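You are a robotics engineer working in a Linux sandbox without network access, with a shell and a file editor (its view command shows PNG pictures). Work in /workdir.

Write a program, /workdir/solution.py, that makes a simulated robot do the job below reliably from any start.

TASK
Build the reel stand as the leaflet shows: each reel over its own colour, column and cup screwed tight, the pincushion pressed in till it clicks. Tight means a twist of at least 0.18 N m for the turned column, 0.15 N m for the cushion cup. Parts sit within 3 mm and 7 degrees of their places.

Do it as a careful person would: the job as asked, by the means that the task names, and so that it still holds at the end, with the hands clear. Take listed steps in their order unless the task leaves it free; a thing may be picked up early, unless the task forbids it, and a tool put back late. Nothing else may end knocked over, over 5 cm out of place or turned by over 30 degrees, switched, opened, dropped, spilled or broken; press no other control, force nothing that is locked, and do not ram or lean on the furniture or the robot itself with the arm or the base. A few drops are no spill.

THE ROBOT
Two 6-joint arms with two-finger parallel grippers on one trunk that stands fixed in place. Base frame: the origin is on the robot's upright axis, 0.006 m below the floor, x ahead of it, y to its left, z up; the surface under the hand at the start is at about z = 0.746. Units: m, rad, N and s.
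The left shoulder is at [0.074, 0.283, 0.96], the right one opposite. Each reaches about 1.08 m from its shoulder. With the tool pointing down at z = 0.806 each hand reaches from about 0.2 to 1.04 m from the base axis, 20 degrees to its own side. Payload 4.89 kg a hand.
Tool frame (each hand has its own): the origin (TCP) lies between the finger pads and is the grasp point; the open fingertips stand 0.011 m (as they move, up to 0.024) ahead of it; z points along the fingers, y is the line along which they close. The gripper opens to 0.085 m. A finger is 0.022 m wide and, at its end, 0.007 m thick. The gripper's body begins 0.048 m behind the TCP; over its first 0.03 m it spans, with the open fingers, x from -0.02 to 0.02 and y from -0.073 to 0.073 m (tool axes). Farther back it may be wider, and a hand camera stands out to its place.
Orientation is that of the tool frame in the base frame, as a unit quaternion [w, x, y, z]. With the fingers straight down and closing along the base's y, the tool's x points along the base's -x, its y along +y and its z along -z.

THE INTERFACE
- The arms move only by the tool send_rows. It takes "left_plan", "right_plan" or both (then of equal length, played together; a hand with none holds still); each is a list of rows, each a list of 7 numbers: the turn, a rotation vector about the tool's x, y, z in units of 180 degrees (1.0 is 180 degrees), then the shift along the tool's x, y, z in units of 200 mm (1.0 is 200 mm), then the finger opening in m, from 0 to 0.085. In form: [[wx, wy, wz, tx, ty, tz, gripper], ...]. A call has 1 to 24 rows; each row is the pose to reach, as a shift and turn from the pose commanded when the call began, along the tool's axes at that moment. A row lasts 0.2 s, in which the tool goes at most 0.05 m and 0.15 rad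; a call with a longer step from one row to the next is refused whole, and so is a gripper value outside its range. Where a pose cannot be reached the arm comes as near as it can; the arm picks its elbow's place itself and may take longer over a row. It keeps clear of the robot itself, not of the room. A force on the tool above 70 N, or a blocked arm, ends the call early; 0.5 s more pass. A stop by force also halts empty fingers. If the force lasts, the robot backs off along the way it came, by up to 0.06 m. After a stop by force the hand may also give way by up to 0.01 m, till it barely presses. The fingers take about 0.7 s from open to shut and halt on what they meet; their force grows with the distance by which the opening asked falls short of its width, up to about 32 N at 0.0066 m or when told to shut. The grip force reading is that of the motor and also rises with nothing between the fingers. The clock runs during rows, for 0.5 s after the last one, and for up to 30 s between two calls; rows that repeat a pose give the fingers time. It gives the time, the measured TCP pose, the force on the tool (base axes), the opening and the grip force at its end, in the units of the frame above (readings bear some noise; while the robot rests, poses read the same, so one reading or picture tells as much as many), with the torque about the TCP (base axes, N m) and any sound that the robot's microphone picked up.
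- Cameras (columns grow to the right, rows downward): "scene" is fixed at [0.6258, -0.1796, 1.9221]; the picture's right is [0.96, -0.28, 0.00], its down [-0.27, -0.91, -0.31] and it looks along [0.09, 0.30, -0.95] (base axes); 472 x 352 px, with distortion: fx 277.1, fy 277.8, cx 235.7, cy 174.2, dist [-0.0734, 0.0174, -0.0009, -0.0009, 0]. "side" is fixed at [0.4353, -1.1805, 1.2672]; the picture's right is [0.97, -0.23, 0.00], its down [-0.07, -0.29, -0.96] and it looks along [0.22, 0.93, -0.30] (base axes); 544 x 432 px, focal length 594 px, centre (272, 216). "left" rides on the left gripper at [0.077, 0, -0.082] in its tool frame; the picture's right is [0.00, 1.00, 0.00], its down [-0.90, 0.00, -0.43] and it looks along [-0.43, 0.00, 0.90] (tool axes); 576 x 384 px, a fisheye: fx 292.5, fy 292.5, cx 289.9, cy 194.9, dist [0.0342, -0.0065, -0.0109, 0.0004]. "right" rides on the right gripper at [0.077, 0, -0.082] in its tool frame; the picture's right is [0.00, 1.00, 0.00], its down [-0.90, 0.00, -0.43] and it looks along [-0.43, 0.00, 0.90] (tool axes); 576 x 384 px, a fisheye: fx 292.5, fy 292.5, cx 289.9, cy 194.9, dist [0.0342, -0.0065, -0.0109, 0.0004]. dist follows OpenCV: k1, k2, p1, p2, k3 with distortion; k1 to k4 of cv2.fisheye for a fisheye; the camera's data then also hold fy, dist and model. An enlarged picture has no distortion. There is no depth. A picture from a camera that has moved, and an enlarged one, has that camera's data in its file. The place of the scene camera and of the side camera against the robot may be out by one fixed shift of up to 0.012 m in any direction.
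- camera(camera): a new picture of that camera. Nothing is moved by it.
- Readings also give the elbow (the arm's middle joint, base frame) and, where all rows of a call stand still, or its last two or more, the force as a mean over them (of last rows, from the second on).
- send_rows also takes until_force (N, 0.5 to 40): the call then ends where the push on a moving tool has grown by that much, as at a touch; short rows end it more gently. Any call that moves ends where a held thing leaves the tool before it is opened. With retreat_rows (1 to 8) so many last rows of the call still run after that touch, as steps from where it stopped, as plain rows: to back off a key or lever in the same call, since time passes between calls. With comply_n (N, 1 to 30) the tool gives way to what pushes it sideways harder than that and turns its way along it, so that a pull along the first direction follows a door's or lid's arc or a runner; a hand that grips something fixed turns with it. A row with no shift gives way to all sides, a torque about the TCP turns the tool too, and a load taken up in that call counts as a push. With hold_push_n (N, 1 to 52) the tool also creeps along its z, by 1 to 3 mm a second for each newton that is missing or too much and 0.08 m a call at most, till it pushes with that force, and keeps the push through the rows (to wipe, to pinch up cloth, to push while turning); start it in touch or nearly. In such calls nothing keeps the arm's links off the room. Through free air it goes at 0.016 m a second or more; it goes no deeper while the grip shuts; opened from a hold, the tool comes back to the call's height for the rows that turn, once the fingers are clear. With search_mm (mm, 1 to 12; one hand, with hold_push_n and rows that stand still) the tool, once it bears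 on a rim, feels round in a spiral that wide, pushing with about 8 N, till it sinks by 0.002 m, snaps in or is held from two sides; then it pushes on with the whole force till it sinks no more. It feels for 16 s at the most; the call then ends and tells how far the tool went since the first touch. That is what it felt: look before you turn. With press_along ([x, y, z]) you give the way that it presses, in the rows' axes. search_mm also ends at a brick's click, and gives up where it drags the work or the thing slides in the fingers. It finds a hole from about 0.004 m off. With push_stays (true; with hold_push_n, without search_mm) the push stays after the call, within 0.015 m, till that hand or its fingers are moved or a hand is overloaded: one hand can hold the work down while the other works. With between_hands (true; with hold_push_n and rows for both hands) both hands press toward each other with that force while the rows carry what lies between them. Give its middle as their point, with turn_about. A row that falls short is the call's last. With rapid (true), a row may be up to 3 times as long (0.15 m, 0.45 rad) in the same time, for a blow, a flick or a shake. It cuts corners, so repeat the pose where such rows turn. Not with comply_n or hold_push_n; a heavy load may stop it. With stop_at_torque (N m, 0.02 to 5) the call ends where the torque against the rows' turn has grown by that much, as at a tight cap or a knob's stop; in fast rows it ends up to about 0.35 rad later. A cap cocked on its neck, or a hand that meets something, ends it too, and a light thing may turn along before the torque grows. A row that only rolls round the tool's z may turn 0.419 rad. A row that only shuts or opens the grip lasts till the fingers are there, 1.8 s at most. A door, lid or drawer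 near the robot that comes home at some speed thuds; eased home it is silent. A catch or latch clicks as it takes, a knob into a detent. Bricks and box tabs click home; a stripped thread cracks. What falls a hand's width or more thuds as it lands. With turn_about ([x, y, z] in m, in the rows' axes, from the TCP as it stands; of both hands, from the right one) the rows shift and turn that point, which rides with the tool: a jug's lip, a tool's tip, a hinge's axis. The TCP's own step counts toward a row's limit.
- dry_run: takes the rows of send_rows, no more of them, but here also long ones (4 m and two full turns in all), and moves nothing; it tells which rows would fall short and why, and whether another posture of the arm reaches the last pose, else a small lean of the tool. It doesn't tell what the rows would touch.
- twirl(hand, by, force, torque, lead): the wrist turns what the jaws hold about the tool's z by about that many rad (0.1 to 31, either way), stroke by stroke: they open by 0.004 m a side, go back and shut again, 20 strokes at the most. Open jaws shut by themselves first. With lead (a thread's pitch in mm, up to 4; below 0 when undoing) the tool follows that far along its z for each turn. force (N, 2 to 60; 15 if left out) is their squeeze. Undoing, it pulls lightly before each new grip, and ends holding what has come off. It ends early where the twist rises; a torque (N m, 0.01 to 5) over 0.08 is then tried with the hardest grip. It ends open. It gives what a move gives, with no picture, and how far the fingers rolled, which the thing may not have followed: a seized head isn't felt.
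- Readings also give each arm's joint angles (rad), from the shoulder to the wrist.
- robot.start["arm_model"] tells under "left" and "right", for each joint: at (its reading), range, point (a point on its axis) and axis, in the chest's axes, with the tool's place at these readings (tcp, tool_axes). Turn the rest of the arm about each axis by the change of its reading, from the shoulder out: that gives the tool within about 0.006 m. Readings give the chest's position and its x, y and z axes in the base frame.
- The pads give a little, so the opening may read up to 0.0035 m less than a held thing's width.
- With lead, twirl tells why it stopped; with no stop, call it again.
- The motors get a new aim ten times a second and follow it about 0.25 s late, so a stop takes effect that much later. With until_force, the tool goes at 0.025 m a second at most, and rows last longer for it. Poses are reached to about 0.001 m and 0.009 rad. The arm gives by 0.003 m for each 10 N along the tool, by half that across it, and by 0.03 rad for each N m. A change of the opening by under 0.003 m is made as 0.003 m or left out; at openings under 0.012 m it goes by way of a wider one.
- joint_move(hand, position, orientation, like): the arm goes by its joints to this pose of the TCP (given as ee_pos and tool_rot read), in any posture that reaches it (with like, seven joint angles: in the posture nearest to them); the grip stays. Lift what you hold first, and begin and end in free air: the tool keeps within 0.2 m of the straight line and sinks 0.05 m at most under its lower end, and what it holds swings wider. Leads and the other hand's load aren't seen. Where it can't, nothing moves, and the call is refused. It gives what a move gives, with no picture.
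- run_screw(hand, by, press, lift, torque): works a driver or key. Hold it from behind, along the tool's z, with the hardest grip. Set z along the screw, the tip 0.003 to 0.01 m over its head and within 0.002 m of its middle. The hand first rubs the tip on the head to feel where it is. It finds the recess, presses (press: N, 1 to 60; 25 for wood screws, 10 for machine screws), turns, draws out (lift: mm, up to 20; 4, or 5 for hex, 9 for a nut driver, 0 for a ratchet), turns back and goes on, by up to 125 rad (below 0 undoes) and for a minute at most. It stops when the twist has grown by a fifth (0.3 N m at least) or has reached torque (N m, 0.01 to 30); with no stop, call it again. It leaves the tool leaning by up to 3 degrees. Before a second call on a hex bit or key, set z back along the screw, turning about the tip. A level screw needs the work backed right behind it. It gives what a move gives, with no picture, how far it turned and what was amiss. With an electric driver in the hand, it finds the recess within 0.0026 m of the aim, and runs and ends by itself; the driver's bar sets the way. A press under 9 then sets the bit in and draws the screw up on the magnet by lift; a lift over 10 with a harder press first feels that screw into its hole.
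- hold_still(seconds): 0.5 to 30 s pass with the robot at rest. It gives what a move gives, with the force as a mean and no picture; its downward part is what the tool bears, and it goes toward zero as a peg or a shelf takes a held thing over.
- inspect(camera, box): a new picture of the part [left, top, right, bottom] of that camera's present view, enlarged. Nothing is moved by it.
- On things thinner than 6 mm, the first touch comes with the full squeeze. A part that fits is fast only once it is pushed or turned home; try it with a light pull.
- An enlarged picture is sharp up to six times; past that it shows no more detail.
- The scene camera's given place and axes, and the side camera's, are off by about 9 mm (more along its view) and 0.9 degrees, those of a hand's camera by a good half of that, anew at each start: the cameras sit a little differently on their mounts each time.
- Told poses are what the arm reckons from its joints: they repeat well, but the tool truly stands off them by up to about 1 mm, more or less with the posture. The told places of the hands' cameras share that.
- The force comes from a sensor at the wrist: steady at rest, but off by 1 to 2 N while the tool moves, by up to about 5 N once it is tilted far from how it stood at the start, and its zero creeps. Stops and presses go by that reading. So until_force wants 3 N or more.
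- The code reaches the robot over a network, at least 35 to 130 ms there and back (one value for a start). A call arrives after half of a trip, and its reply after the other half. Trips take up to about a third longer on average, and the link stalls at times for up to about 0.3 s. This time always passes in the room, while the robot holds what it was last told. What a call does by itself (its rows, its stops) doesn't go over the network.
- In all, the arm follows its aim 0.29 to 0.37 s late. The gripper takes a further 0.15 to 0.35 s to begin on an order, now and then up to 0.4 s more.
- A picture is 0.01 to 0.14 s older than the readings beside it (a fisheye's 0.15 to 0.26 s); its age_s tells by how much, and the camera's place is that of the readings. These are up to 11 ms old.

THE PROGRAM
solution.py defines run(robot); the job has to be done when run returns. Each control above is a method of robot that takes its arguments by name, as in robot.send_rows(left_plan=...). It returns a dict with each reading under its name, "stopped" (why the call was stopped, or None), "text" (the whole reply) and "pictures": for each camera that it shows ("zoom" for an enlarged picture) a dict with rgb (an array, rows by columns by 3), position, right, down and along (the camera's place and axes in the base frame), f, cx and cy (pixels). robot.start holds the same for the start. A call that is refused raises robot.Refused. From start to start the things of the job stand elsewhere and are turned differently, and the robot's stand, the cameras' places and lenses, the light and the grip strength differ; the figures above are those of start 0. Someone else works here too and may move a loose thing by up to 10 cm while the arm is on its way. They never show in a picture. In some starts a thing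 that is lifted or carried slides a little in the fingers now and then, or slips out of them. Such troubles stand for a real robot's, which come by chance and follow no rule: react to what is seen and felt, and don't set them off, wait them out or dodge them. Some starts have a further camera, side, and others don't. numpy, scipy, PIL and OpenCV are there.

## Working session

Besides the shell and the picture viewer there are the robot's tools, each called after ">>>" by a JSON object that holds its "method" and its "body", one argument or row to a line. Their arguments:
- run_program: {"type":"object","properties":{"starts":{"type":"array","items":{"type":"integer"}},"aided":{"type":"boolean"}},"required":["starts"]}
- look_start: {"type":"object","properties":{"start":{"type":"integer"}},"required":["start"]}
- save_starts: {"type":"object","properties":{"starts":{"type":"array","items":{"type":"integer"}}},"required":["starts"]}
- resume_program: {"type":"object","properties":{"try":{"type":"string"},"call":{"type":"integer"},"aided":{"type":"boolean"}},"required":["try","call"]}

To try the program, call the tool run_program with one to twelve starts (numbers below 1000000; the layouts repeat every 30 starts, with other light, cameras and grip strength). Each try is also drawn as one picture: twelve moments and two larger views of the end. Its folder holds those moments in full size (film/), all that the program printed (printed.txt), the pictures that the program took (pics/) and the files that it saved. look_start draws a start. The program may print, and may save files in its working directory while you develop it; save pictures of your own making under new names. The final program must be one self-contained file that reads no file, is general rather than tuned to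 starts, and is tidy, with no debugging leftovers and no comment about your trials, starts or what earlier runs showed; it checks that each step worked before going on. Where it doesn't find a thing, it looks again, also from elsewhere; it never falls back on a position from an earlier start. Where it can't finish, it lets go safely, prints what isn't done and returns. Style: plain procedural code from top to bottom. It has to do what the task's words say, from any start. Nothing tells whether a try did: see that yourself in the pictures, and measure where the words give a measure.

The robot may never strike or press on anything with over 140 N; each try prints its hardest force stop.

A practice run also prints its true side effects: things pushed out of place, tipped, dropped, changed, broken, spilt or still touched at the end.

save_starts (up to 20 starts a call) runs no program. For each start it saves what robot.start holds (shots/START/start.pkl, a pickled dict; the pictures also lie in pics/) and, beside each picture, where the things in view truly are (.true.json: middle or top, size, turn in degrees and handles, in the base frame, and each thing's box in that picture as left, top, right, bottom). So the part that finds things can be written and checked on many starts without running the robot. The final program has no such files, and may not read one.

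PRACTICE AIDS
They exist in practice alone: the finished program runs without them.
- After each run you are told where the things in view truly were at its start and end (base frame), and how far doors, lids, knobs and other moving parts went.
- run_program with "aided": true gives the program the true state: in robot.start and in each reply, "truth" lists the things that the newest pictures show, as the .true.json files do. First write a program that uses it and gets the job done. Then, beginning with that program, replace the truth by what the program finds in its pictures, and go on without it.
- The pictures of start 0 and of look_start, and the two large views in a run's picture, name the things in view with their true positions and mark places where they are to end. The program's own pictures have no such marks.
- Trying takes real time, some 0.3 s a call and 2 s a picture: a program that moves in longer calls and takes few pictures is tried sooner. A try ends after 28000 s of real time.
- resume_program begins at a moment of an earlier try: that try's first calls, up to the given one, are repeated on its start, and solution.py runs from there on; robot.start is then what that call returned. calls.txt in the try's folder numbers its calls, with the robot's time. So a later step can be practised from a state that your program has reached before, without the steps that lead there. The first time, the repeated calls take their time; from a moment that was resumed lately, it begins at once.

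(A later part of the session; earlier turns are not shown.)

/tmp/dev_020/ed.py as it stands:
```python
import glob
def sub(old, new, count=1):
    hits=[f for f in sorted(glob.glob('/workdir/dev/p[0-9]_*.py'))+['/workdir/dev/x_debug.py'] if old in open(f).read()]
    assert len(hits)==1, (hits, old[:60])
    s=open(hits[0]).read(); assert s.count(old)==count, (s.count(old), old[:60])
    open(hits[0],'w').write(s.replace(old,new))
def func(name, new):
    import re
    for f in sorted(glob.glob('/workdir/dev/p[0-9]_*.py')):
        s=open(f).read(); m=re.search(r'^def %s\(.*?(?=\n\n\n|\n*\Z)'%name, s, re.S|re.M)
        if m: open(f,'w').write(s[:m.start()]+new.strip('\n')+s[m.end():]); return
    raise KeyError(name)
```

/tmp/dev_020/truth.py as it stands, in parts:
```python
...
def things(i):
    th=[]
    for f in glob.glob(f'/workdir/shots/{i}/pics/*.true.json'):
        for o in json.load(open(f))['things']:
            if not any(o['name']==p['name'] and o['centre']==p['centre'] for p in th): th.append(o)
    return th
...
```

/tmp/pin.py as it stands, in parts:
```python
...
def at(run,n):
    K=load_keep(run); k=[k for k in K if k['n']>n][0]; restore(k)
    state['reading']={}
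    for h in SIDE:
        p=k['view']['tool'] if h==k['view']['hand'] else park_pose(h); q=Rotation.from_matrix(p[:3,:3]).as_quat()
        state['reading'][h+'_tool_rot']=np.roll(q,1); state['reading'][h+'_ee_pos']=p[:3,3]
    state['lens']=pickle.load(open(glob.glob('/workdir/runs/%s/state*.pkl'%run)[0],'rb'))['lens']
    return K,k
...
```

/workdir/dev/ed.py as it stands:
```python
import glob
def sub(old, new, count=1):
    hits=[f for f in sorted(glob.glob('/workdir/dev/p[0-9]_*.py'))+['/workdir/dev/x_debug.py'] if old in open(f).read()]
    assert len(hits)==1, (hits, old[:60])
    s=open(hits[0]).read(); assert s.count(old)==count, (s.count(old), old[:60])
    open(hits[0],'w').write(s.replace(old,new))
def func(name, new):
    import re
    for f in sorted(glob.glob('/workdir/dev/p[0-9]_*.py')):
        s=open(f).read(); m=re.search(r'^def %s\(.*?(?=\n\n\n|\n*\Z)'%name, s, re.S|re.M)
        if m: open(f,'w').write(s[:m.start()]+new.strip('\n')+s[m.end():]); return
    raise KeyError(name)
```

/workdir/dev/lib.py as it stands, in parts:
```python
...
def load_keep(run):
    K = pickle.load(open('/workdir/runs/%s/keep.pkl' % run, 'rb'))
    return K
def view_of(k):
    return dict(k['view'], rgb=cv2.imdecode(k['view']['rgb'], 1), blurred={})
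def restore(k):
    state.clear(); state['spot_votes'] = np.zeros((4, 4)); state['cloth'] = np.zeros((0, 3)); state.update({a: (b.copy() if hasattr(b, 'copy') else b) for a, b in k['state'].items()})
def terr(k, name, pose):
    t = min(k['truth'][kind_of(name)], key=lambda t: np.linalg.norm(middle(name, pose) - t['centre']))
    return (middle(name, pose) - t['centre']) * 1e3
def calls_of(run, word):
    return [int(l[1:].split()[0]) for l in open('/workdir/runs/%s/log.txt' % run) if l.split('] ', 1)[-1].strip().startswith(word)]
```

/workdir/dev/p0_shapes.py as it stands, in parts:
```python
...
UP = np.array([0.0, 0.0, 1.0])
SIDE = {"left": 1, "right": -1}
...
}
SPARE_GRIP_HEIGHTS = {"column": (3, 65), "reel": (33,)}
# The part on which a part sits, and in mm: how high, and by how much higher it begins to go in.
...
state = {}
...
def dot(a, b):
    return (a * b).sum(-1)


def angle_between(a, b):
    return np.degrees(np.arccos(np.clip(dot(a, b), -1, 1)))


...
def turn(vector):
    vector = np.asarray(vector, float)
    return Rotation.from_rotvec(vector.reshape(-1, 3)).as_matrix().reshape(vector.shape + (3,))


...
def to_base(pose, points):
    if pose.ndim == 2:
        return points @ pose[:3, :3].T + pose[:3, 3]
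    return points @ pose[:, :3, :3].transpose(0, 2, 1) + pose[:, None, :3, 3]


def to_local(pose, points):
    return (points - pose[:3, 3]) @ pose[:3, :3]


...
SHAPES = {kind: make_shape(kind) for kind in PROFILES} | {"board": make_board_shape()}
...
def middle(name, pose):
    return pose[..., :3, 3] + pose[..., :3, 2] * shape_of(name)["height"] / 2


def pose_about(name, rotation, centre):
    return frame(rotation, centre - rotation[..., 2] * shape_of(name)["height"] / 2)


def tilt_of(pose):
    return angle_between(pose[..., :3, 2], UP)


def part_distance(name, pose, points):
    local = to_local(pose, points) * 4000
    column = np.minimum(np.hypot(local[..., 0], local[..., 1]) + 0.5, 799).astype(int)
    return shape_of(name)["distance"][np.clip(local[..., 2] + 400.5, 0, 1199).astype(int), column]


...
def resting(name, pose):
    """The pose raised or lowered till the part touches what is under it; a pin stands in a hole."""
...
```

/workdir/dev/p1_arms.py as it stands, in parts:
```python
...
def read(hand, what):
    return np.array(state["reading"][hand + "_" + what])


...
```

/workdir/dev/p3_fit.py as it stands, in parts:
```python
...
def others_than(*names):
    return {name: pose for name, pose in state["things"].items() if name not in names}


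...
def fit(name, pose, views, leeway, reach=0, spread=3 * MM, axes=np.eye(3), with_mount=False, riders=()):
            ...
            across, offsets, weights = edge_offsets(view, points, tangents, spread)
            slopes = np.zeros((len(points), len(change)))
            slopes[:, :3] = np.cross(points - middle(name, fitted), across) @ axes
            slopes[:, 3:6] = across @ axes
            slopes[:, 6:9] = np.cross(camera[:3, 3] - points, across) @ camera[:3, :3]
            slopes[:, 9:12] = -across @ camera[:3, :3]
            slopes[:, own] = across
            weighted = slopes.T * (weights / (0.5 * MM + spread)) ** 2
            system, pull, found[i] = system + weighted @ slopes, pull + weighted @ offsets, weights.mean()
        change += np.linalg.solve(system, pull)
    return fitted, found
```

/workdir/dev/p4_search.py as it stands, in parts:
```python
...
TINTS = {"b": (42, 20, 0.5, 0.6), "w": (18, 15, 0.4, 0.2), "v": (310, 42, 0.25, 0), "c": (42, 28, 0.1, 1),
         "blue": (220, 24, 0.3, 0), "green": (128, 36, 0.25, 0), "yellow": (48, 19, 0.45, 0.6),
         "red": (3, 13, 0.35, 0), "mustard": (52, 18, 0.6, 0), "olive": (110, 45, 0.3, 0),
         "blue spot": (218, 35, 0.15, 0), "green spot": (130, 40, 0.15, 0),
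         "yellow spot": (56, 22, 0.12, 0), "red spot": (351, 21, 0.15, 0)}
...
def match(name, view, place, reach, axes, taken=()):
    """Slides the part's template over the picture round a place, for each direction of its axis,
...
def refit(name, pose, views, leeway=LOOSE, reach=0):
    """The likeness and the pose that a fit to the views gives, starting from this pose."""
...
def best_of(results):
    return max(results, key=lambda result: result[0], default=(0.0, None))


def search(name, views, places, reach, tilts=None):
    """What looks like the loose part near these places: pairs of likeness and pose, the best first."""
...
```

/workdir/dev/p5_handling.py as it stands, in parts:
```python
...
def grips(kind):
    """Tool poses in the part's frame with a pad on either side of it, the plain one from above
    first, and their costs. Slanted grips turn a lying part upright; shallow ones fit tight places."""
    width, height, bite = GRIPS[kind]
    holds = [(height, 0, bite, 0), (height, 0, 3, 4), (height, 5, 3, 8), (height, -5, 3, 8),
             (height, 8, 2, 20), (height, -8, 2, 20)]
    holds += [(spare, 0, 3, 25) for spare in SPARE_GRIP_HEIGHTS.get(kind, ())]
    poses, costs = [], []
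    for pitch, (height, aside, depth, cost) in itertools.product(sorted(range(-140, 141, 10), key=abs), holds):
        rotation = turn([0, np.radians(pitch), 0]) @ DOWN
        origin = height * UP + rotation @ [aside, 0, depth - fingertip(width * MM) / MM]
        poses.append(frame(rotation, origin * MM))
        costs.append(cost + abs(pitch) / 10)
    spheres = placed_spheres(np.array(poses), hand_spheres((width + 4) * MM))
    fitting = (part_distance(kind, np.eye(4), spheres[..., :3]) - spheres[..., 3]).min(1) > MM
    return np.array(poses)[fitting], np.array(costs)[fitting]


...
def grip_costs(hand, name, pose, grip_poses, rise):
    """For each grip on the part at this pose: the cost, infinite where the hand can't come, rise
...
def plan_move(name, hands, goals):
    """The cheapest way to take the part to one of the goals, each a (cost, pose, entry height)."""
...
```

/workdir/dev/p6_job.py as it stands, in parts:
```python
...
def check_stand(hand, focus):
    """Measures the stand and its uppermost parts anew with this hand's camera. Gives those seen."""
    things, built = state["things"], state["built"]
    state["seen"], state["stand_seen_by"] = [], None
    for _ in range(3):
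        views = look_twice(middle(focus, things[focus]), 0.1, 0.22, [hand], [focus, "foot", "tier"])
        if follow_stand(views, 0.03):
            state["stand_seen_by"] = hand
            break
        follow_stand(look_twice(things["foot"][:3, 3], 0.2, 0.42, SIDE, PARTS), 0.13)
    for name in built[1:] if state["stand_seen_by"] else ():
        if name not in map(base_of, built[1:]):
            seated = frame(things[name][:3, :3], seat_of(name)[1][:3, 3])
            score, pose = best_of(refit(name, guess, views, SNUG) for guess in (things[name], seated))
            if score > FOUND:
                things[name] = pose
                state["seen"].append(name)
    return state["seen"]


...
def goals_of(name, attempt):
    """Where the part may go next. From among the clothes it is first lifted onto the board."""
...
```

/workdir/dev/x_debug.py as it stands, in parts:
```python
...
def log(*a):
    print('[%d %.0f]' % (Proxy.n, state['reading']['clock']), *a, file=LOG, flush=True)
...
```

View /workdir/pics/a.png

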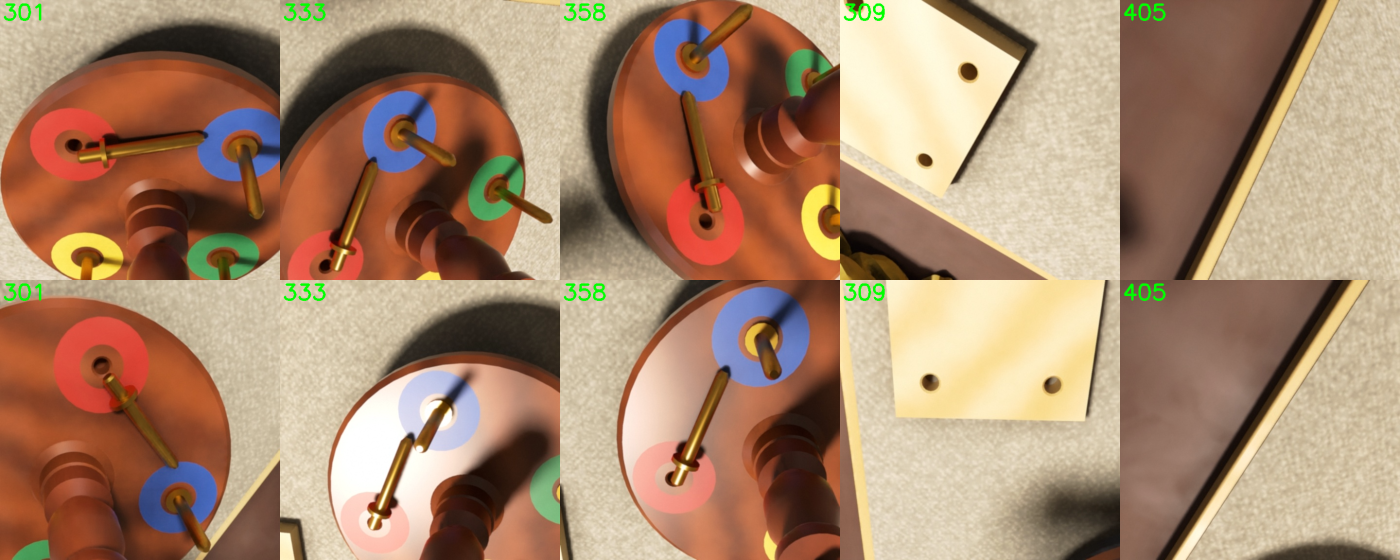

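```bash
cd /workdir; mkdir -p /tmp/v26; cp dev/p[0-9]_*.py /tmp/v26/; python3 - <<'E'
exec(open('/workdir/dev/ed.py').read())
sub('SPARE_GRIP_HEIGHTS = {"column": (3, 65), "reel": (33,)}','''# Further holds for tight places, in mm: the height, and how far off the pads' middle it lies.
SPARE_GRIPS = {"column": ((3, 0), (65, 0)), "reel": ((33, 0),),
               "pin": ((26, 0), (26, 8), (26, -8), (19, 8), (19, -8))}''')
sub('holds += [(spare, 0, 3, 25) for spare in SPARE_GRIP_HEIGHTS.get(kind, ())]','holds += [(spare, aside, 2 if aside else 3, 25) for spare, aside in SPARE_GRIPS.get(kind, ())]')
sub('''            state["stand_seen_by"] = hand
            break''','''            state["stand_seen_by"], state["board"][2, 3] = hand, things["foot"][2, 3]
            break''')
E
cat > /tmp/pin3.py <<'E'
exec(open('/tmp/pin.py').read().split("if __name__")[0])
def full(name):
    p=plan_move(name,SIDE,goals_of(name,1))
    if not p: return 'NONE'
    g=np.linalg.inv(p['start'])@p['tool']; c=grip_costs(p['hand'],name,p['start'],g[None],.02)[0][0]
    return '%s p%.0f l%.0f c%.0f'%('seat' if p['goal'][0]==0 else 'hole' if p['goal'][2] else 'spare',angle_between(g[:3,2],-UP),angle_between(p['tool'][:3,2],-UP),c)
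for run,n,name in (('026_start243',260,'first pin'),('026_start243',287,'first pin'),('026_start236',316,'fourth pin'),('026_start241',333,'fourth pin'),('026_start241',367,'fourth pin')):
    K,k=at(run,n); state['failures']=[]; print(run,full(name),end=' -> '); state['board'][2,3]=state['things']['foot'][2,3]; print(full(name),state['board'][2,3])
rng=np.random.default_rng(0); T=state['things']; c=T['foot'][:3,3]
for lo,hi,z in ((.03,.06,.06),(.065,.09,.005),(.09,.12,.005),(.12,.3,.005)):
    out=[]
    while len(out)<12:
        a,b=rng.random(2)*2*np.pi; r=rng.uniform(lo,hi)
        p=resting(name,pose_about(name,turn(b*UP)@turn([0,np.radians(95),0]),c+[r*np.cos(a),r*np.sin(a),z]))
        sk=to_base(p,SHAPES['pin']['skin'][:,:3])
        if min(part_distance(*o,sk).min() for o in others_than(name,'tier').items())<.001 or (z>.03 and np.hypot(*(sk-c)[:,:2].T).min()<.018) or abs(to_local(state['board'],p[:3,3])[0])>.2: continue
        T[name]=p; out.append('%.0f:%s'%(r*1e3,full(name)))
    print(' | '.join(out))
E
python3 /tmp/pin3.py
```

```text
026_start243 spare p100 l5 c19 -> seat p60 l35 c115 0.7576364164068895
026_start243 spare p100 l5 c14 -> seat p60 l35 c43 0.7572617182852046
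026_start236 NONE -> NONE 0.7581650756088654
026_start241 spare p120 l26 c18 -> spare p120 l26 c18 0.7502461821146771
026_start241 spare p120 l25 c20 -> spare p120 l25 c20 0.7498808180291914
31:spare p120 l26 c26 | 46:seat p60 l35 c25 | 52:spare p100 l5 c16 | 46:spare p110 l17 c17 | 49:spare p110 l15 c14 | 60:spare p110 l17 c17 | 34:spare p130 l35 c17 | 39:seat p30 l65 c51 | 40:seat p60 l38 c111 | 49:spare p100 l5 c11 | 33:seat p50 l46 c129 | 58:spare p120 l25 c16
90:seat p60 l35 c34 | 84:spare p110 l17 c70 | 85:seat p60 l35 c26 | 83:NONE | 83:NONE | 89:spare p100 l5 c20 | 87:spare p100 l9 c59 | 71:NONE | 88:seat p60 l35 c26 | 80:NONE | 65:NONE | 88:NONE
92:spare p100 l16 c52 | 119:seat p60 l35 c23 | 97:spare p100 l9 c17 | 94:spare p120 l25 c18 | 107:spare p100 l5 c10 | 99:spare p100 l9 c14 | 109:spare p100 l5 c9 | 107:spare p90 l5 c14 | 94:spare p100 l9 c29 | 91:spare p100 l5 c12 | 115:spare p80 l15 c20 | 92:spare p120 l26 c31
246:NONE | 197:hole p60 l35 c25 | 275:seat p60 l35 c24 | 182:seat p60 l35 c30 | 153:seat p40 l57 c18 | 240:spare p100 l5 c11 | 145:seat p50 l46 c10 | 150:seat p60 l35 c25 | 178:hole p50 l45 c18 | 155:spare p100 l5 c8 | 131:seat p60 l35 c23 | 191:seat p60 l35 c23
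```

```bash
cd /workdir; cat > /tmp/pin4.py <<'E'
exec(open('/tmp/pin.py').read().split("if __name__")[0])
src=open('/workdir/dev/p3_fit.py').read()
variants={'old':src,'bal':src.replace('weights.mean()','np.average(weights, weights=1 / dot(across @ (across.T @ across), across))')}
cases=[]
for run in ['021_start145','026_start241','026_start237','026_start243','026_start234','026_start240','026_start244','022_start153','022_start156']:
    K=load_keep(run); cnt=0
    for l in open('/workdir/runs/%s/log.txt'%run):
        m=re.match(r'\[(\d+) \d+\] examine (\w+ pin) \w+ ([\d.]+)',l)
        if not m: continue
        n=int(m[1]); ks=[k for k in K if k['n']<=n][-2:]; restore(ks[-1]); p=state['things'][m[2]]
        if tilt_of(p)<5 and cnt>1 or run=='026_start243' and cnt>3 or cnt>40: continue
        cnt+=1; cases.append((run[9:],n,m[2],ks))
var=sys.argv[1]; exec(variants[var.split('-')[0]])
if '-' in var: TINTS['b']=(38,20,.5,.6)
R={'true':[],'tier':[],'false':[]}
for run,n,name,ks in cases:
    restore(ks[-1]); views=[view_of(k) for k in ks]; p=state['things'][name]
    f=[refit(name,p,views)]+search(name,views,[middle(name,p)],.025)
    if best_of(f)[0]<.4: f+=search(name,views,[middle(name,p)],.025,range(10,180,20))
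    s,p=best_of(f); e=np.linalg.norm(terr(ks[-1],name,p))
    R['false' if e>3 else 'tier' if tilt_of(p)>45 and p[2,3]>state['board'][2,3]+.03 else 'true'].append(round(s*100))
print(var,{k:' '.join(map(str,sorted(v))) for k,v in R.items()})
E
export OMP_NUM_THREADS=1; (python3 /tmp/pin4.py old & python3 /tmp/pin4.py bal; wait; python3 /tmp/pin4.py bal-hue)
```

```text
old {'true': '55 56 56 57 57 57 57 57 57 58 58 59 59 59 59 60 60 61 61 61 61 62 62 62 64 64 64 64 64 65 66', 'tier': '29 30 32 34 35 36 40 45 50 51 53 59', 'false': '13 15 17 18 18 19 19 19 20 20 21 21 22 22 22 22 22 24 25 26 27 27 27 27 28 29 30 30 31 31 32 32 33 33 34 34 34 36'}
bal {'true': '52 53 53 53 53 54 54 54 54 55 55 55 55 55 55 56 56 57 57 57 57 58 58 58 59 59 60 60 61 61 62', 'tier': '28 29 31 32 33 33 38 42 46 49 50 56', 'false': '14 14 15 15 16 17 18 18 18 19 19 19 19 19 19 20 21 21 22 22 23 23 24 24 24 25 25 26 26 27 28 28 28 28 29 29 29 31'}
bal-hue {'true': '49 53 53 53 54 55 55 56 56 56 56 56 57 57 57 57 58 58 58 58 59 59 59 59 59 60 60 60 61 61 64', 'tier': '33 33 35 37 38 40 42 43 48 50 55 57', 'false': '14 15 15 16 17 17 18 18 19 19 19 19 19 20 20 21 21 21 22 23 23 24 24 25 25 26 26 26 27 27 27 28 28 29 29 29 30 30'}
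```

```bash
cd /workdir && ls && ls dev && wc -l dev/p[0-9]_*.py && cat dev/build.sh && ls tries 2>/dev/null | tail -5
```

```text
dev
log.txt
pics
runs
shots
show.py
show2.py
solution.py
start0
base0.py
build.sh
data.py
drops.py
ed.py
embed.py
ends.py
fake.py
geo0.py
hough.py
lg.sh
lib.py
mont.py
p0_shapes.py
p1_arms.py
p2_pictures.py
p3_fit.py
p4_search.py
p5_handling.py
p6_job.py
prof.py
prof_init.py
show.py
sim.py
stats.py
truth.py
two.sh
x_debug.py
x_drop.py
x_exp.py
x_leaf.py
x_proxy.py
x_survey.py
  318 dev/p0_shapes.py
  240 dev/p1_arms.py
  158 dev/p2_pictures.py
   81 dev/p3_fit.py
  172 dev/p4_search.py
  264 dev/p5_handling.py
  351 dev/p6_job.py
 1584 total
cd /workdir; cat dev/p[0-9]_*.py dev/x_debug.py "$@" > solution.py
```

```bash
cd /workdir && cat dev/p0_shapes.py dev/p1_arms.py
```

```text
"""Builds the reel stand: foot, washer, tier, column, pins, reels, dish, cup, pincushion.

Every part is a turned shape. Its pose is found by fitting that shape's edges to enlarged
pictures of the hand cameras. Poses are 4 x 4 matrices in the base frame; a part's frame has
its origin in the middle of its underside and z along its axis.
"""
import functools
import itertools
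import re

import cv2
import numpy as np
from numpy.lib.stride_tricks import sliding_window_view
from scipy.spatial.transform import Rotation

MM = 0.001
UP = np.array([0.0, 0.0, 1.0])
SIDE = {"left": 1, "right": -1}
COLOURS = ("blue", "green", "yellow", "red")
PINS = ("first pin", "second pin", "third pin", "fourth pin")
REELS = tuple(colour + " reel" for colour in COLOURS)
PARTS = ("foot", "washer", "tier", "column") + PINS + REELS + ("dish", "cup", "pincushion")

# Half sections as (radius, height) in mm, and the material of each face between two corners:
# iron, brass, wood, cream, thread, velvet, or "-" where the colour tells nothing.
PROFILES = {
    "foot": ([(0, 0), (55.6, 0), (55.6, 6.3), (54, 8.7), (43.8, 12), (26.6, 16.2), (21.9, 22),
              (3.8, 22), (3.8, 69.3), (3, 71), (0, 71)], "iiiiiiibbb"),
    "washer": ([(4.5, 1), (5.4, 0), (15.9, 0), (16.9, 1), (16.9, 8), (15.9, 9), (5.4, 9),
                (4.5, 8), (4.5, 1)], "bbbbbbb-"),
    "tier": ([(4.4, 0), (72.6, 0), (75.6, 3), (75.6, 10), (72.6, 13), (18.9, 13), (15, 16),
              (15, 27), (13.9, 28), (5.3, 28), (4.4, 27), (4.4, 0)], "wwwwwwwww--"),
    "column": ([(0, 0), (13.9, 0), (13.9, 12), (8.9, 17), (13.4, 28), (13.4, 42), (8.9, 54),
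                (12.9, 60), (12.9, 66), (2.9, 66), (2.9, 78.6), (2, 80), (0, 80)], "wwwwwwwwwbbb"),
    "pin": ([(0, 0), (2, 0), (2.9, 1.2), (2.9, 10), (6.4, 10), (6.4, 12), (2.9, 12), (2.9, 50.5),
             (1.4, 54), (0, 54)], "bbbbbbbbb"),
    "reel": ([(3.5, 1.3), (5.2, 0), (12.4, 0), (14.5, 0), (15, 3), (14.1, 3.8), (14.1, 30.2),
              (15, 31), (14.5, 34), (12.4, 34), (5.2, 34), (3.5, 32.7), (3.5, 1.3)], "ctcc-t-cctc-"),
    "dish": ([(3.5, 0), (25.4, 0), (27.9, 3), (27.9, 13), (25.3, 13), (24.4, 5), (4.4, 5),
              (3.5, 4), (3.5, 0)], "bbbbbbb-"),
    "cup": ([(0, 0), (11.9, 0), (11.9, 15), (20.9, 24), (20.9, 36), (17.4, 36), (16.4, 35),
             (16.4, 27), (0, 27)], "wwwwwwww"),
    "pincushion": ([(0, 0), (14.7, 0), (15.9, 1.3), (15.9, 11), (21.4, 13.3), (23, 18.7),
                    (22.9, 24.5), (18.9, 31.4), (10, 35), (0, 36)], "cccvvvvvv"),
}
SMOOTH_CORNERS = {"column": (4, 5), "pincushion": (4, 5, 6, 7, 8)}
UPPER_SIDES = {"foot": ((20, 22), (25, 16), (52, 9)), "tier": ((0, 13), (73, 13)), "dish": ((23, 5), (25, 13))}
SAME_BOTH_WAYS_UP = ("washer", "reel")
# Angles in degrees between a part's axis and the vertical at which it may be found resting.
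RESTING_TILTS = {
    "foot": (0, 10), "washer": (0, 20, 34), "tier": (0,), "column": (0, 91), "pin": (0, 95),
    "reel": (0, 20, 90), "dish": (0, 14, 180), "cup": (0, 20, 70, 150, 180),
    "pincushion": (0, 20, 69, 150, 180),
}
SET_DOWN_TILTS = {"column": (0, 91), "pin": (95,), "reel": (0, 90), "dish": (0, 70), "cup": (0, 70, 90),
                  "pincushion": (0, 69, 90)}
# Where the pads hold a part, in mm: its width there, the height, the fingertips' depth past it.
GRIPS = {
    "foot": (7.6, 55, 15), "washer": (33.8, 5, 3), "tier": (30, 22, 5), "column": (26.8, 38, 7),
    "pin": (5.8, 40, 9), "reel": (29, 20, 7), "dish": (55.8, 8, 5), "cup": (41.8, 30, 7),
    "pincushion": (45, 22, 6),
}
# Further holds for tight places, in mm: the height, and how far off the pads' middle it lies.
SPARE_GRIPS = {"column": ((3, 0), (65, 0)), "reel": ((33, 0),),
               "pin": ((26, 0), (26, 8), (26, -8), (19, 8), (19, -8))}
# The part on which a part sits, and in mm: how high, and by how much higher it begins to go in.
SEATS = {
    "washer": ("foot", 22, 49), "tier": ("foot", 31, 40), "column": ("tier", 28, 12),
    "pin": ("tier", 3, 10), "reel": ("pin", 12, 42), "dish": ("column", 66, 14),
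    "cup": ("column", 71, 9), "pincushion": ("cup", 27, 10),
}
TIGHTENING_TORQUES = {"column": 0.25, "cup": 0.22}
SPOTS = 51.7 * MM * np.array([[1, 0, 0], [0, 1, 0], [-1, 0, 0], [0, -1, 0]]) + 13 * MM * UP

# Boxes as (low corner, high corner) in the board's frame: origin in the middle of its top,
# x across it away from the robot.
BOARD = ((-0.135, -0.42, -0.05), (0.135, 0.42, 0.0))
RIM = 0.006
PIN_BLOCK = ((0.03, -0.22, -0.05), (0.11, -0.14, 0.0118))
BLOCK_HOLES = np.array([(x, y, 0.002) for x in (0.045, 0.095) for y in (-0.155, -0.205)])
TABLE = ((-0.24, -0.6, -0.8), (0.6, 0.6, -0.01))
KEEP_OUT = (((0.22, -0.6, -0.1), (0.6, 0.3, 0.04)), ((0.32, 0.1, -0.1), (0.7, 0.7, 0.4)),
            ((0.01, 0.62, -0.8), (1.5, 1.5, 1.5)), ((-2.0, 0.96, -0.8), (2.0, 2.0, 1.5)))
ROUGH_BOARD_HEIGHT = 0.752

# Expected errors of a pose before a fit: about x, y and z in rad, then along them in m.
LOOSE = (0.1, 0.1, 0.1, 0.01, 0.01, 0.004)
LEVEL = (0.003, 0.003, 0.1, 0.03, 0.03, 0.002)
SNUG = (0.02, 0.02, 0.02, 0.001, 0.001, 0.001)
IN_HAND = (0.01, 0.1, 0.01, 0.002, 0.001, 0.003)
FOUND = 0.33
SURE = 0.5
DOWN = np.diag([-1.0, 1.0, -1.0])
TOOL_LENGTH = 0.242
FINGER_ROOM = 0.012
HEADROOM = 0.055
CLEAR_VIEW = np.array([-0.28, 0.0, 0.96])

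state = {}


# ---------------------------------------------------------------- geometry

def unit(v):
    return v / np.maximum(np.linalg.norm(v, axis=-1, keepdims=True), 1e-12)


def dot(a, b):
    return (a * b).sum(-1)


def angle_between(a, b):
    return np.degrees(np.arccos(np.clip(dot(a, b), -1, 1)))


def frame(rotation=np.eye(3), origin=np.zeros(3)):
    count = np.broadcast_shapes(np.shape(rotation)[:-2], np.shape(origin)[:-1])
    pose = np.zeros(count + (4, 4))
    pose[..., :3, :3], pose[..., :3, 3], pose[..., 3, 3] = rotation, origin, 1
    return pose


def turn(vector):
    vector = np.asarray(vector, float)
    return Rotation.from_rotvec(vector.reshape(-1, 3)).as_matrix().reshape(vector.shape + (3,))


def turn_vector(rotation):
    return Rotation.from_matrix(rotation).as_rotvec()


def spins(count):
    return turn(np.outer(np.arange(count) * 2 * np.pi / count, UP))


def tip_over(start, end):
    """The shortest rotation that takes one direction to another."""
    axis = unit(np.cross(start, end) + [1e-9, 0, 0])
    return turn(axis * np.radians(angle_between(start, end))[..., None])


def directions(tilt, count):
    return spins(count) @ np.array([np.sin(np.radians(tilt)), 0, np.cos(np.radians(tilt))])


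def shifted(pose, shift):
    return frame(pose[..., :3, :3], pose[..., :3, 3] + shift)


def to_base(pose, points):
    if pose.ndim == 2:
        return points @ pose[:3, :3].T + pose[:3, 3]
    return points @ pose[:, :3, :3].transpose(0, 2, 1) + pose[:, None, :3, 3]


def to_local(pose, points):
    return (points - pose[:3, 3]) @ pose[:3, :3]


def box_distance(box, points):
    outside = np.maximum(box[0] - points, points - box[1])
    return np.linalg.norm(np.maximum(outside, 0), axis=-1) + np.minimum(outside.max(-1), 0)


def box_hides(box, points, eye):
    crossings = (np.array(box)[:, None] - points) / (eye - points + 1e-12)
    enter, leave = crossings.min(0).max(-1), crossings.max(0).min(-1)
    return (enter < leave) & (leave > 0.005)


# ---------------------------------------------------------------- the parts' shapes

def circle(radius, height, count):
    outward = directions(90, count)
    return outward * radius + height * UP, outward


def flat_ring(centre, radius):
    points, out = circle(radius, 0, int(16 + 1800 * radius))
    return np.c_[points + centre, np.cross(UP, out), [[*UP, *UP, 1]] * len(points)]


def make_shape(kind):
    """Edge circles, surface samples, a bounding point set and a distance map of one part."""
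    profile, materials = np.array(PROFILES[kind][0]) * MM, PROFILES[kind][1]
    faces = np.diff(profile, axis=0)
    normals = unit(np.c_[faces[:, 1], -faces[:, 0]])
    rims, skin, skin_materials = [], [], []
    for i in range(1, len(profile) - 1):
        points, out = circle(*profile[i], int(16 + 1800 * profile[i, 0]))
        before, after = (out * n[0] + UP * n[1] for n in normals[i - 1:i + 1])
        sharp = np.full(len(points), i not in SMOOTH_CORNERS.get(kind, ()))
        rims.append(np.c_[points, np.cross(UP, out), before, after, sharp])
    for spot in SPOTS if kind == "tier" else ():
        rims += [flat_ring(spot, 19.3 * MM), flat_ring(spot, 9 * MM), flat_ring(spot - MM * UP, 3.2 * MM)]
    height, radius = profile[:, 1].max(), profile[:, 0].max()
    gap = max(radius / 8, 1.5 * MM)
    for corner, face, normal, material in zip(profile, faces, normals, materials):
        rings = int(np.linalg.norm(face) / gap + 0.5) if material != "-" else 0
        for r, z in corner + np.outer(np.arange(rings) + 0.5, face) / max(rings, 1):
            points, out = circle(r, z, int(3 + 4 * r / gap))
            skin.append(np.c_[points, out * normal[0] + UP * normal[1]])
            skin_materials += material * len(points)
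    corners = profile[cv2.convexHull(profile.astype("f4"), returnPoints=False).ravel()]
    hull = np.vstack([circle(r, z, int(6 + 300 * r))[0] for r, z in corners if r > 0])
    section = np.ones((1200, 800), "u1")
    cv2.fillPoly(section, [np.round(profile * 4000 + [0, 400]).astype("i4")], 0)
    distance = cv2.distanceTransform(section, cv2.DIST_L2, 0) / 4000
    return {"profile": profile, "faces": faces, "normals": normals, "rims": np.vstack(rims),
            "skin": np.vstack(skin), "materials": np.array(skin_materials), "hull": hull,
            "distance": distance, "height": height, "radius": radius,
            "size": np.linalg.norm(profile - [0, height / 2], axis=1).max()}


def make_board_shape():
    """The top edges of the board, of its wooden rim, of the pin block and of the pins' collars."""
    rims = [flat_ring(hole + 12 * MM * UP, 6.4 * MM) for hole in BLOCK_HOLES]
    for (low, high), inset in ((BOARD, 0.3 * MM), (BOARD, RIM), (PIN_BLOCK, 0)):
        centre, half = np.add(low, high) / 2, np.subtract(high, low) / 2
        for out in directions(90, 4):
            along = np.cross(UP, out)
            for step in np.arange(RIM - abs(along @ half), abs(along @ half) - RIM, 4 * MM):
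                rims.append([*(centre + (out + UP) * half - out * inset + along * step), *along, *UP, *UP, 1])
    no_faces = np.zeros((0, 2))
    return {"rims": np.vstack(rims), "profile": no_faces, "faces": no_faces, "normals": no_faces, "height": 0}


SHAPES = {kind: make_shape(kind) for kind in PROFILES} | {"board": make_board_shape()}


def kind_of(name):
    return name.split()[-1]


def shape_of(name):
    return SHAPES[kind_of(name)]


def middle(name, pose):
    return pose[..., :3, 3] + pose[..., :3, 2] * shape_of(name)["height"] / 2


def pose_about(name, rotation, centre):
    return frame(rotation, centre - rotation[..., 2] * shape_of(name)["height"] / 2)


def tilt_of(pose):
    return angle_between(pose[..., :3, 2], UP)


def part_distance(name, pose, points):
    local = to_local(pose, points) * 4000
    column = np.minimum(np.hypot(local[..., 0], local[..., 1]) + 0.5, 799).astype(int)
    return shape_of(name)["distance"][np.clip(local[..., 2] + 400.5, 0, 1199).astype(int), column]


def part_hides(name, pose, points, eye):
    """Which of the points' lines of sight run through one of the part's conical faces."""
    shape = shape_of(name)
    points, corner, face = to_local(pose, points), shape["profile"][:-1].T, shape["faces"].T
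    sight = unit(to_local(pose, eye) - points)
    nr, nz = shape["normals"].T
    k, m = nr * corner[0] + nz * (corner[1] - points[:, 2:]), nz * sight[:, 2:]
    ss, ps, pp = (dot(a[:, :2], b[:, :2])[:, None]
                  for a, b in ((sight, sight), (points, sight), (points, points)))
    a, b, c = nr ** 2 * ss - m * m + 1e-15, nr ** 2 * ps + k * m, nr ** 2 * pp - k * k
    root = np.sqrt(np.maximum(b * b - a * c, 0))
    t = np.stack([root - b, -root - b]) / a
    r = np.sqrt(np.maximum(pp + 2 * ps * t + ss * t * t, 0)) - corner[0]
    z = points[:, 2:] + t * sight[:, 2:] - corner[1]
    along = (r * face[0] + z * face[1]) / (face ** 2).sum(0)
    return ((t > 0.3 * MM) & (along >= 0) & (along <= 1) & (abs(r * nr + z * nz) < 1e-6)).any((0, 2))


def part_edges(name, pose, eye):
    """Points and tangents of the creases and the silhouette that show from the eye."""
    shape, local_eye = shape_of(name), to_local(pose, eye)
    rims = shape["rims"]
    before, after = (dot(rims[:, i:i + 3], local_eye - rims[:, :3]) > 0 for i in (6, 9))
    edges = [rims[np.where(rims[:, 12] > 0, before | after, before != after), :6]]
    span, bearing = np.hypot(*local_eye[:2]), np.arctan2(local_eye[1], local_eye[0])
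    for corner, face, (nr, nz) in zip(shape["profile"], shape["faces"], shape["normals"]):
        graze = nr * corner[0] - nz * (local_eye[2] - corner[1])
        count = int(np.hypot(*face) / (1.2 * MM))
        if count and abs(graze) < abs(nr * span):
            section = corner + np.outer((np.arange(count) + 0.5) / count, face)
            for angle in bearing + np.arccos(graze / (nr * span)) * np.array([-1, 1]):
                plane = np.array([[np.cos(angle), np.sin(angle), 0], UP])
                edges.append(np.hstack([section @ plane, np.tile(unit(face @ plane), (count, 1))]))
    edges = np.vstack(edges)
    points, tangents = to_base(pose, edges[:, :3]), edges[:, 3:] @ pose[:3, :3].T
    shown = ~part_hides(name, pose, points, eye)
    return points[shown], tangents[shown]


def ground_height(name, points):
    """The height of what lies under each of a part's points: table, board, pin block or a broad part."""
    board = state["board"]
    local = to_local(board, points)[:, :2]
    tops = [np.where(((local > low[:2]) & (local < high[:2])).all(1), high[2], TABLE[1][2])
            for low, high in (BOARD, PIN_BLOCK)]
    heights = board[2, 3] + np.maximum(*tops)
    for other, pose in others_than(name).items():
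        x, y, z = to_local(pose, points).T / MM
        if other in UPPER_SIDES and tilt_of(pose) < 20 and z.mean() > 0:
            above = z - np.interp(np.hypot(x, y), *np.transpose(UPPER_SIDES[other]), right=-np.inf)
            heights = np.maximum(heights, points[:, 2] - above * MM)
    return heights


def resting(name, pose):
    """The pose raised or lowered till the part touches what is under it; a pin stands in a hole."""
    hull = to_base(pose, shape_of(name)["hull"])
    if kind_of(name) == "pin" and tilt_of(pose) < 20:
        hull = hull[hull[:, 2] > pose[2, 3] + 5 * MM]
    return shifted(pose, (ground_height(name, hull) - hull[:, 2]).max() * UP)


# ---------------------------------------------------------------- the arms

def command(tool, **arguments):
    """Calls one of the robot's controls and gives its reply, with the latest value of each reading."""
    try:
        reply = getattr(state["robot"], tool)(**arguments)
    except state["robot"].Refused:
        reply = {"stopped": "refused", "text": "", "pictures": {}}
    state["reading"] = state["reading"] | reply
    state["sounds"] += re.findall("heard: (.*)", reply["text"])
    return state["reading"]


def read(hand, what):
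    return np.array(state["reading"][hand + "_" + what])


def tool_pose(hand):
    w, x, y, z = read(hand, "tool_rot")
    return frame(Rotation.from_quat([x, y, z, w]).as_matrix(), read(hand, "ee_pos"))


def park_pose(hand):
    return frame(DOWN, np.array([0.36, 0.44 * SIDE[hand], 1.06]))


def fingertip(opening):
    """How far the fingertips stand ahead of the TCP; they swing on links of 57 mm."""
    return np.sqrt(0.057 ** 2 - (opening / 2 - 0.0061) ** 2) - 0.0338


def hand_spheres(opening):
    """The gripper and its camera as spheres (x, y, z, radius) in the tool frame."""
    half, tip = opening / 2 / MM, fingertip(opening) / MM
    finger = [(x, half + 3.5, tip - z, 3.5) for x in (-7.5, 0, 7.5) for z in (3.5, 13, 24)]
    finger += [(x, half + y, tip - 0.5, 0.5) for x in (-10.5, 10.5) for y in (0.5, 6.5)]
    finger += [(x, half + 8, tip - z, 7) for x in (-4, 4) for z in (13, 23, 33)]
    finger += [(x, half + 8, tip - 45, 8) for x in (-12, 12)]
    finger += [(0, half + 21, tip - 52, 14), (0, half / 2 + 41, tip / 2 - 66, 14), (0, 57, -80, 16),
               (0, 12, -68, 20)]
    body = [(0, 0, -105, 41), (0, 0, -145, 44), (0, 0, -185, 48), (83, 0, -96, 23),
            (55, 0, -112, 13), (-50, 0, -85, 18), (-50, 0, -105, 18)]
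    return np.vstack([finger, np.multiply(finger, (1, -1, 1, 1)), body]) * MM


def arm_layout(hand, poses):
    """The arm's posture at these tool poses: its links as spheres, the wrist's roll, the direction
    from which the roll counts, and the room left (m) before the arm is stretched or folded."""
    side, along = SIDE[hand], poses[:, :3, 2]
    shoulder = np.array([0.06, 0.42 * side, 0.96])
    wrist = poses[:, :3, 3] - TOOL_LENGTH * along
    x, y, _ = (wrist - shoulder).T
    heading = np.arctan2(y, x) + side * np.arcsin(np.minimum(0.134 / np.hypot(x, y), 1))
    ahead = np.c_[np.cos(heading), np.sin(heading), 0 * heading]
    across = np.cross(UP, ahead)
    back = unit(np.cross(across, along))
    bend = wrist + 0.1 * back
    forward, rise = dot(bend - shoulder, ahead), (bend - shoulder)[:, 2]
    span = np.hypot(forward, rise)
    slope = np.arctan2(rise, forward) + np.arccos(np.minimum((0.0285 + span ** 2) / (0.85 * span), 1))
    elbow = shoulder + 0.425 * (ahead * np.cos(slope)[:, None] + UP * np.sin(slope)[:, None])
    forearm_end = bend + 0.127 * side * across
    centres = [wrist, bend, forearm_end, elbow - 0.13 * side * across]
    centres += [forearm_end + (elbow - forearm_end) * k / 5 for k in range(1, 6)]
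    radii = np.tile([0.066, 0.064, 0.064, 0.08, 0.05, 0.05, 0.05, 0.05, 0.07], (len(poses), 1))
    roll = np.arctan2(dot(np.cross(back, poses[:, :3, 0]), along), dot(back, poses[:, :3, 0]))
    room = np.min([0.808 - span, span - 0.19, wrist[:, 0] - 0.25, 0.2 * (2.9 - abs(roll)),
                   0.3 * (0.92 - abs(dot(along, across)))], axis=0)
    return np.dstack([np.stack(centres, 1), radii]), roll, back, room


def sphere_clearance(spheres, ignore=()):
    """For each row of spheres, the least distance to the room and the parts."""
    centres, radii = spheres[..., :3], spheres[..., 3]
    distance = np.full(radii.shape, 0.2)
    if "board" in state:
        local = to_local(state["board"], centres)
        for box in (BOARD, PIN_BLOCK, TABLE) + KEEP_OUT:
            distance = np.minimum(distance, box_distance(box, local))
    for name, pose in state["things"].items():
        offset = centres - middle(name, pose)
        near = dot(offset, offset) < (shape_of(name)["size"] + radii + 0.03) ** 2
        if name not in ignore and near.any():
            distance[near] = np.minimum(distance[near], part_distance(name, pose, centres[near]))
    return (distance - radii).min(-1)


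def placed_spheres(poses, spheres):
    return np.dstack([to_base(poses, spheres[:, :3]), np.tile(spheres[:, 3], (len(poses), 1))])


def gap_between(spheres, others):
    offsets = spheres[:, :, None, :3] - others[:, None, :, :3]
    return (np.sqrt(dot(offsets, offsets)) - spheres[:, :, None, 3] - others[:, None, :, 3]).min((1, 2))


def bulk(hand, poses):
    """The arm with its hand and any load, as a few large spheres."""
    rough_hand = np.array([[0, 0, -0.01, 0.08], [0.03, 0, -0.11, 0.08]])
    return np.hstack([arm_layout(hand, poses)[0], placed_spheres(poses, rough_hand)])


def clearance(hand, poses, spheres, ignore=()):
    """The free distance round the hand's spheres and the arm at each pose; -1 where out of reach."""
    arm, _, _, room = arm_layout(hand, poses)
    other, = set(SIDE) - {hand}
    free = np.full(len(poses), -1.0)
    reached = room > 0
    if reached.any():
        gripper, arm = placed_spheres(poses[reached], spheres), arm[reached]
        free[reached] = np.min([
            sphere_clearance(gripper, ignore), sphere_clearance(arm) - 0.01,
            gap_between(gripper[:, -7:], arm[:, [2, 4, 5, 6]]),
            gap_between(bulk(hand, poses[reached]), bulk(other, park_pose(other)[None])) - 0.02], axis=0)
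    return free


def headroom(poses, spheres):
    """By how much the hand's spheres stay above any part that may lie about unnoticed."""
    lowest = (to_base(poses, spheres[:, :3])[..., 2] - spheres[:, 3]).min(1)
    return lowest - HEADROOM - (state["board"][2, 3] if "board" in state else ROUGH_BOARD_HEIGHT)


def sweep(hand, ends, detour, uprighting):
    """Poses from one end to the other with the wrist going straight and rolling evenly, save that
    the middle is shifted by the detour and the tool is turned toward upright there."""
    share = np.linspace(0, 1, 41)[:, None]
    weights, bulge = np.hstack([1 - share, share]), 1 - (2 * share - 1) ** 4
    along = unit(weights @ ends[:, :3, 2] - uprighting * bulge * UP)
    points = weights @ (ends[:, :3, 3] - TOOL_LENGTH * ends[:, :3, 2]) + TOOL_LENGTH * along
    points[:, 2] = weights @ ends[:, 2, 3]
    points += bulge * detour
    roll = weights @ arm_layout(hand, ends)[1][:, None]
    back = arm_layout(hand, frame(tip_over(UP, along), points))[2]
    x_axis = back * np.cos(roll) + np.cross(along, back) * np.sin(roll)
    return frame(np.dstack([x_axis, np.cross(along, x_axis), along]), points)


def paths(hand, ends, spheres):
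    """Ever higher paths between two poses: up, across and down, or in an arc drawn in toward the arm."""
    share = np.linspace(0, 0.9, 10)[:, None]
    inward = unit((park_pose(hand) - ends.mean(0))[:3, 3] * [1, 1, 0])
    for extra, (top, whole, arc, uprighting) in itertools.product(
            np.arange(0, 0.3, 0.02), ((1, 0, 0, 0), (1, 0.5, 0, 0), (0, 0, 1, 0), (0, 0, 1, 1))):
        across = sweep(hand, ends, arc * extra * (UP + inward), uprighting)
        heights = across[:, 2, 3]
        level = max((heights - headroom(across, spheres)).max() - arc * extra, heights.min()) + top * extra
        lifts = np.maximum(level - heights, whole * extra)[:, None] * UP
        yield np.concatenate([shifted(ends[0], lifts[0] * share), shifted(across, lifts),
                              shifted(ends[1], lifts[-1] * share[::-1])])


def route(hand, goal):
    """The first free path from the tool's pose to the goal, or None."""
    ends, spheres = np.array([tool_pose(hand), goal]), hand_spheres(state["opening"][hand])
    if hand in state["held"]:
        name, hold = state["held"][hand]
        load = np.pad(to_base(hold, shape_of(name)["hull"]), ((0, 0), (0, 1)))
        spheres = np.vstack([load, hand_spheres(GRIPS[kind_of(name)][0] * MM)])
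    at_ends = clearance(hand, ends, spheres)
    for margin in (0.012, 0.004):
        for path in paths(hand, ends, spheres):
            from_ends = np.linalg.norm(path[:, None, :3, 3] - ends[:, :3, 3], axis=-1)
            wanted = np.where(from_ends > 0.04, margin, at_ends - 0.002 + 0.05 * from_ends).min(1)
            if (clearance(hand, path, spheres) >= np.minimum(wanted, margin)).all():
                return path
    return None


def send(hand, poses, **options):
    """Sends tool poses as rows, counted from the pose that the tool has now."""
    start = tool_pose(hand)
    for first in range(0, len(poses), 24):
        steps = np.linalg.inv(start) @ np.array(poses[first:first + 24])
        rows = np.c_[turn_vector(steps[:, :3, :3]) / np.pi, steps[:, :3, 3] / 0.2,
                     np.full(len(steps), state["opening"][hand])]
        stopped = command("send_rows", **{hand + "_plan": rows.tolist()}, **options)["stopped"]
        if stopped:
            return stopped
        start = start @ steps[-1]
    return None


def follow(hand, path, step=0.045, **options):
    """Runs along a path, easing in and out, and settles. Gives the reason if it was stopped."""
    turns = turn_vector(path[:-1, :3, :3].transpose(0, 2, 1) @ path[1:, :3, :3])
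    shifts = np.diff(path[:, :3, 3], axis=0)
    spans = np.maximum(np.linalg.norm(turns, axis=1) / 0.14, np.linalg.norm(shifts, axis=1) / step) + 1e-6
    marks = np.r_[0, np.cumsum(spans)]
    pace = np.r_[0.4, np.ones(max(int(np.ceil(marks[-1] - 1.15)), 0)), 0.55, 0.2, 0]
    reached = np.cumsum(pace) / pace.sum() * marks[-1]
    leg = np.minimum(np.searchsorted(marks, reached) - 1, len(spans) - 1)
    share = ((reached - marks[leg]) / spans[leg])[:, None]
    return send(hand, frame(path[leg, :3, :3] @ turn(turns[leg] * share),
                            path[leg, :3, 3] + shifts[leg] * share), **options)


def go_straight(hand, goal, step=0.02, **options):
    return follow(hand, np.array([tool_pose(hand), goal]), step, **options)


def set_fingers(hand, opening):
    if opening != state["opening"][hand]:
        state["opening"][hand] = float(opening)
        send(hand, [tool_pose(hand)] * 6)


def arrived(hand, goal, tolerance=0.004):
    """Whether the tool is at the goal. A goal that it failed to reach is shunned from then on."""
    left = np.linalg.inv(goal) @ tool_pose(hand)
    there = np.linalg.norm(left[:3, 3]) < tolerance and np.linalg.norm(turn_vector(left[:3, :3])) < 0.06
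    if not there:
        state["failures"].append(goal)
    return there


def strain(hand, poses):
    """A cost for tool poses near the end of the arm's reach, over on the other arm's side, or like
    those at which something has failed."""
    room = arm_layout(hand, poses)[3]
    wrist_across = -SIDE[hand] * (poses[:, 1, 3] - TOOL_LENGTH * poses[:, 1, 2])
    cost = np.where(room > 0.004, 200 * np.maximum(0.03 - room, 0), np.inf)
    cost += 60 * np.maximum(wrist_across - 0.08, 0)
    for failed in state["failures"]:
        unlike = (poses - failed)[:, :3] / [0.5, 0.5, 0.5, 0.012]
        cost += 25 * np.exp(-(unlike ** 2).sum((1, 2)))
    return cost


def travel(hand, goal):
    """Moves through free air, with the other arm parked. Tells whether the tool got there."""
    if state["working"] not in (None, hand):
        travel(state["working"], park_pose(state["working"]))
    state["working"] = hand
    path = route(hand, goal)
    if path is not None:
        follow(hand, path)
    return arrived(hand, goal)
```

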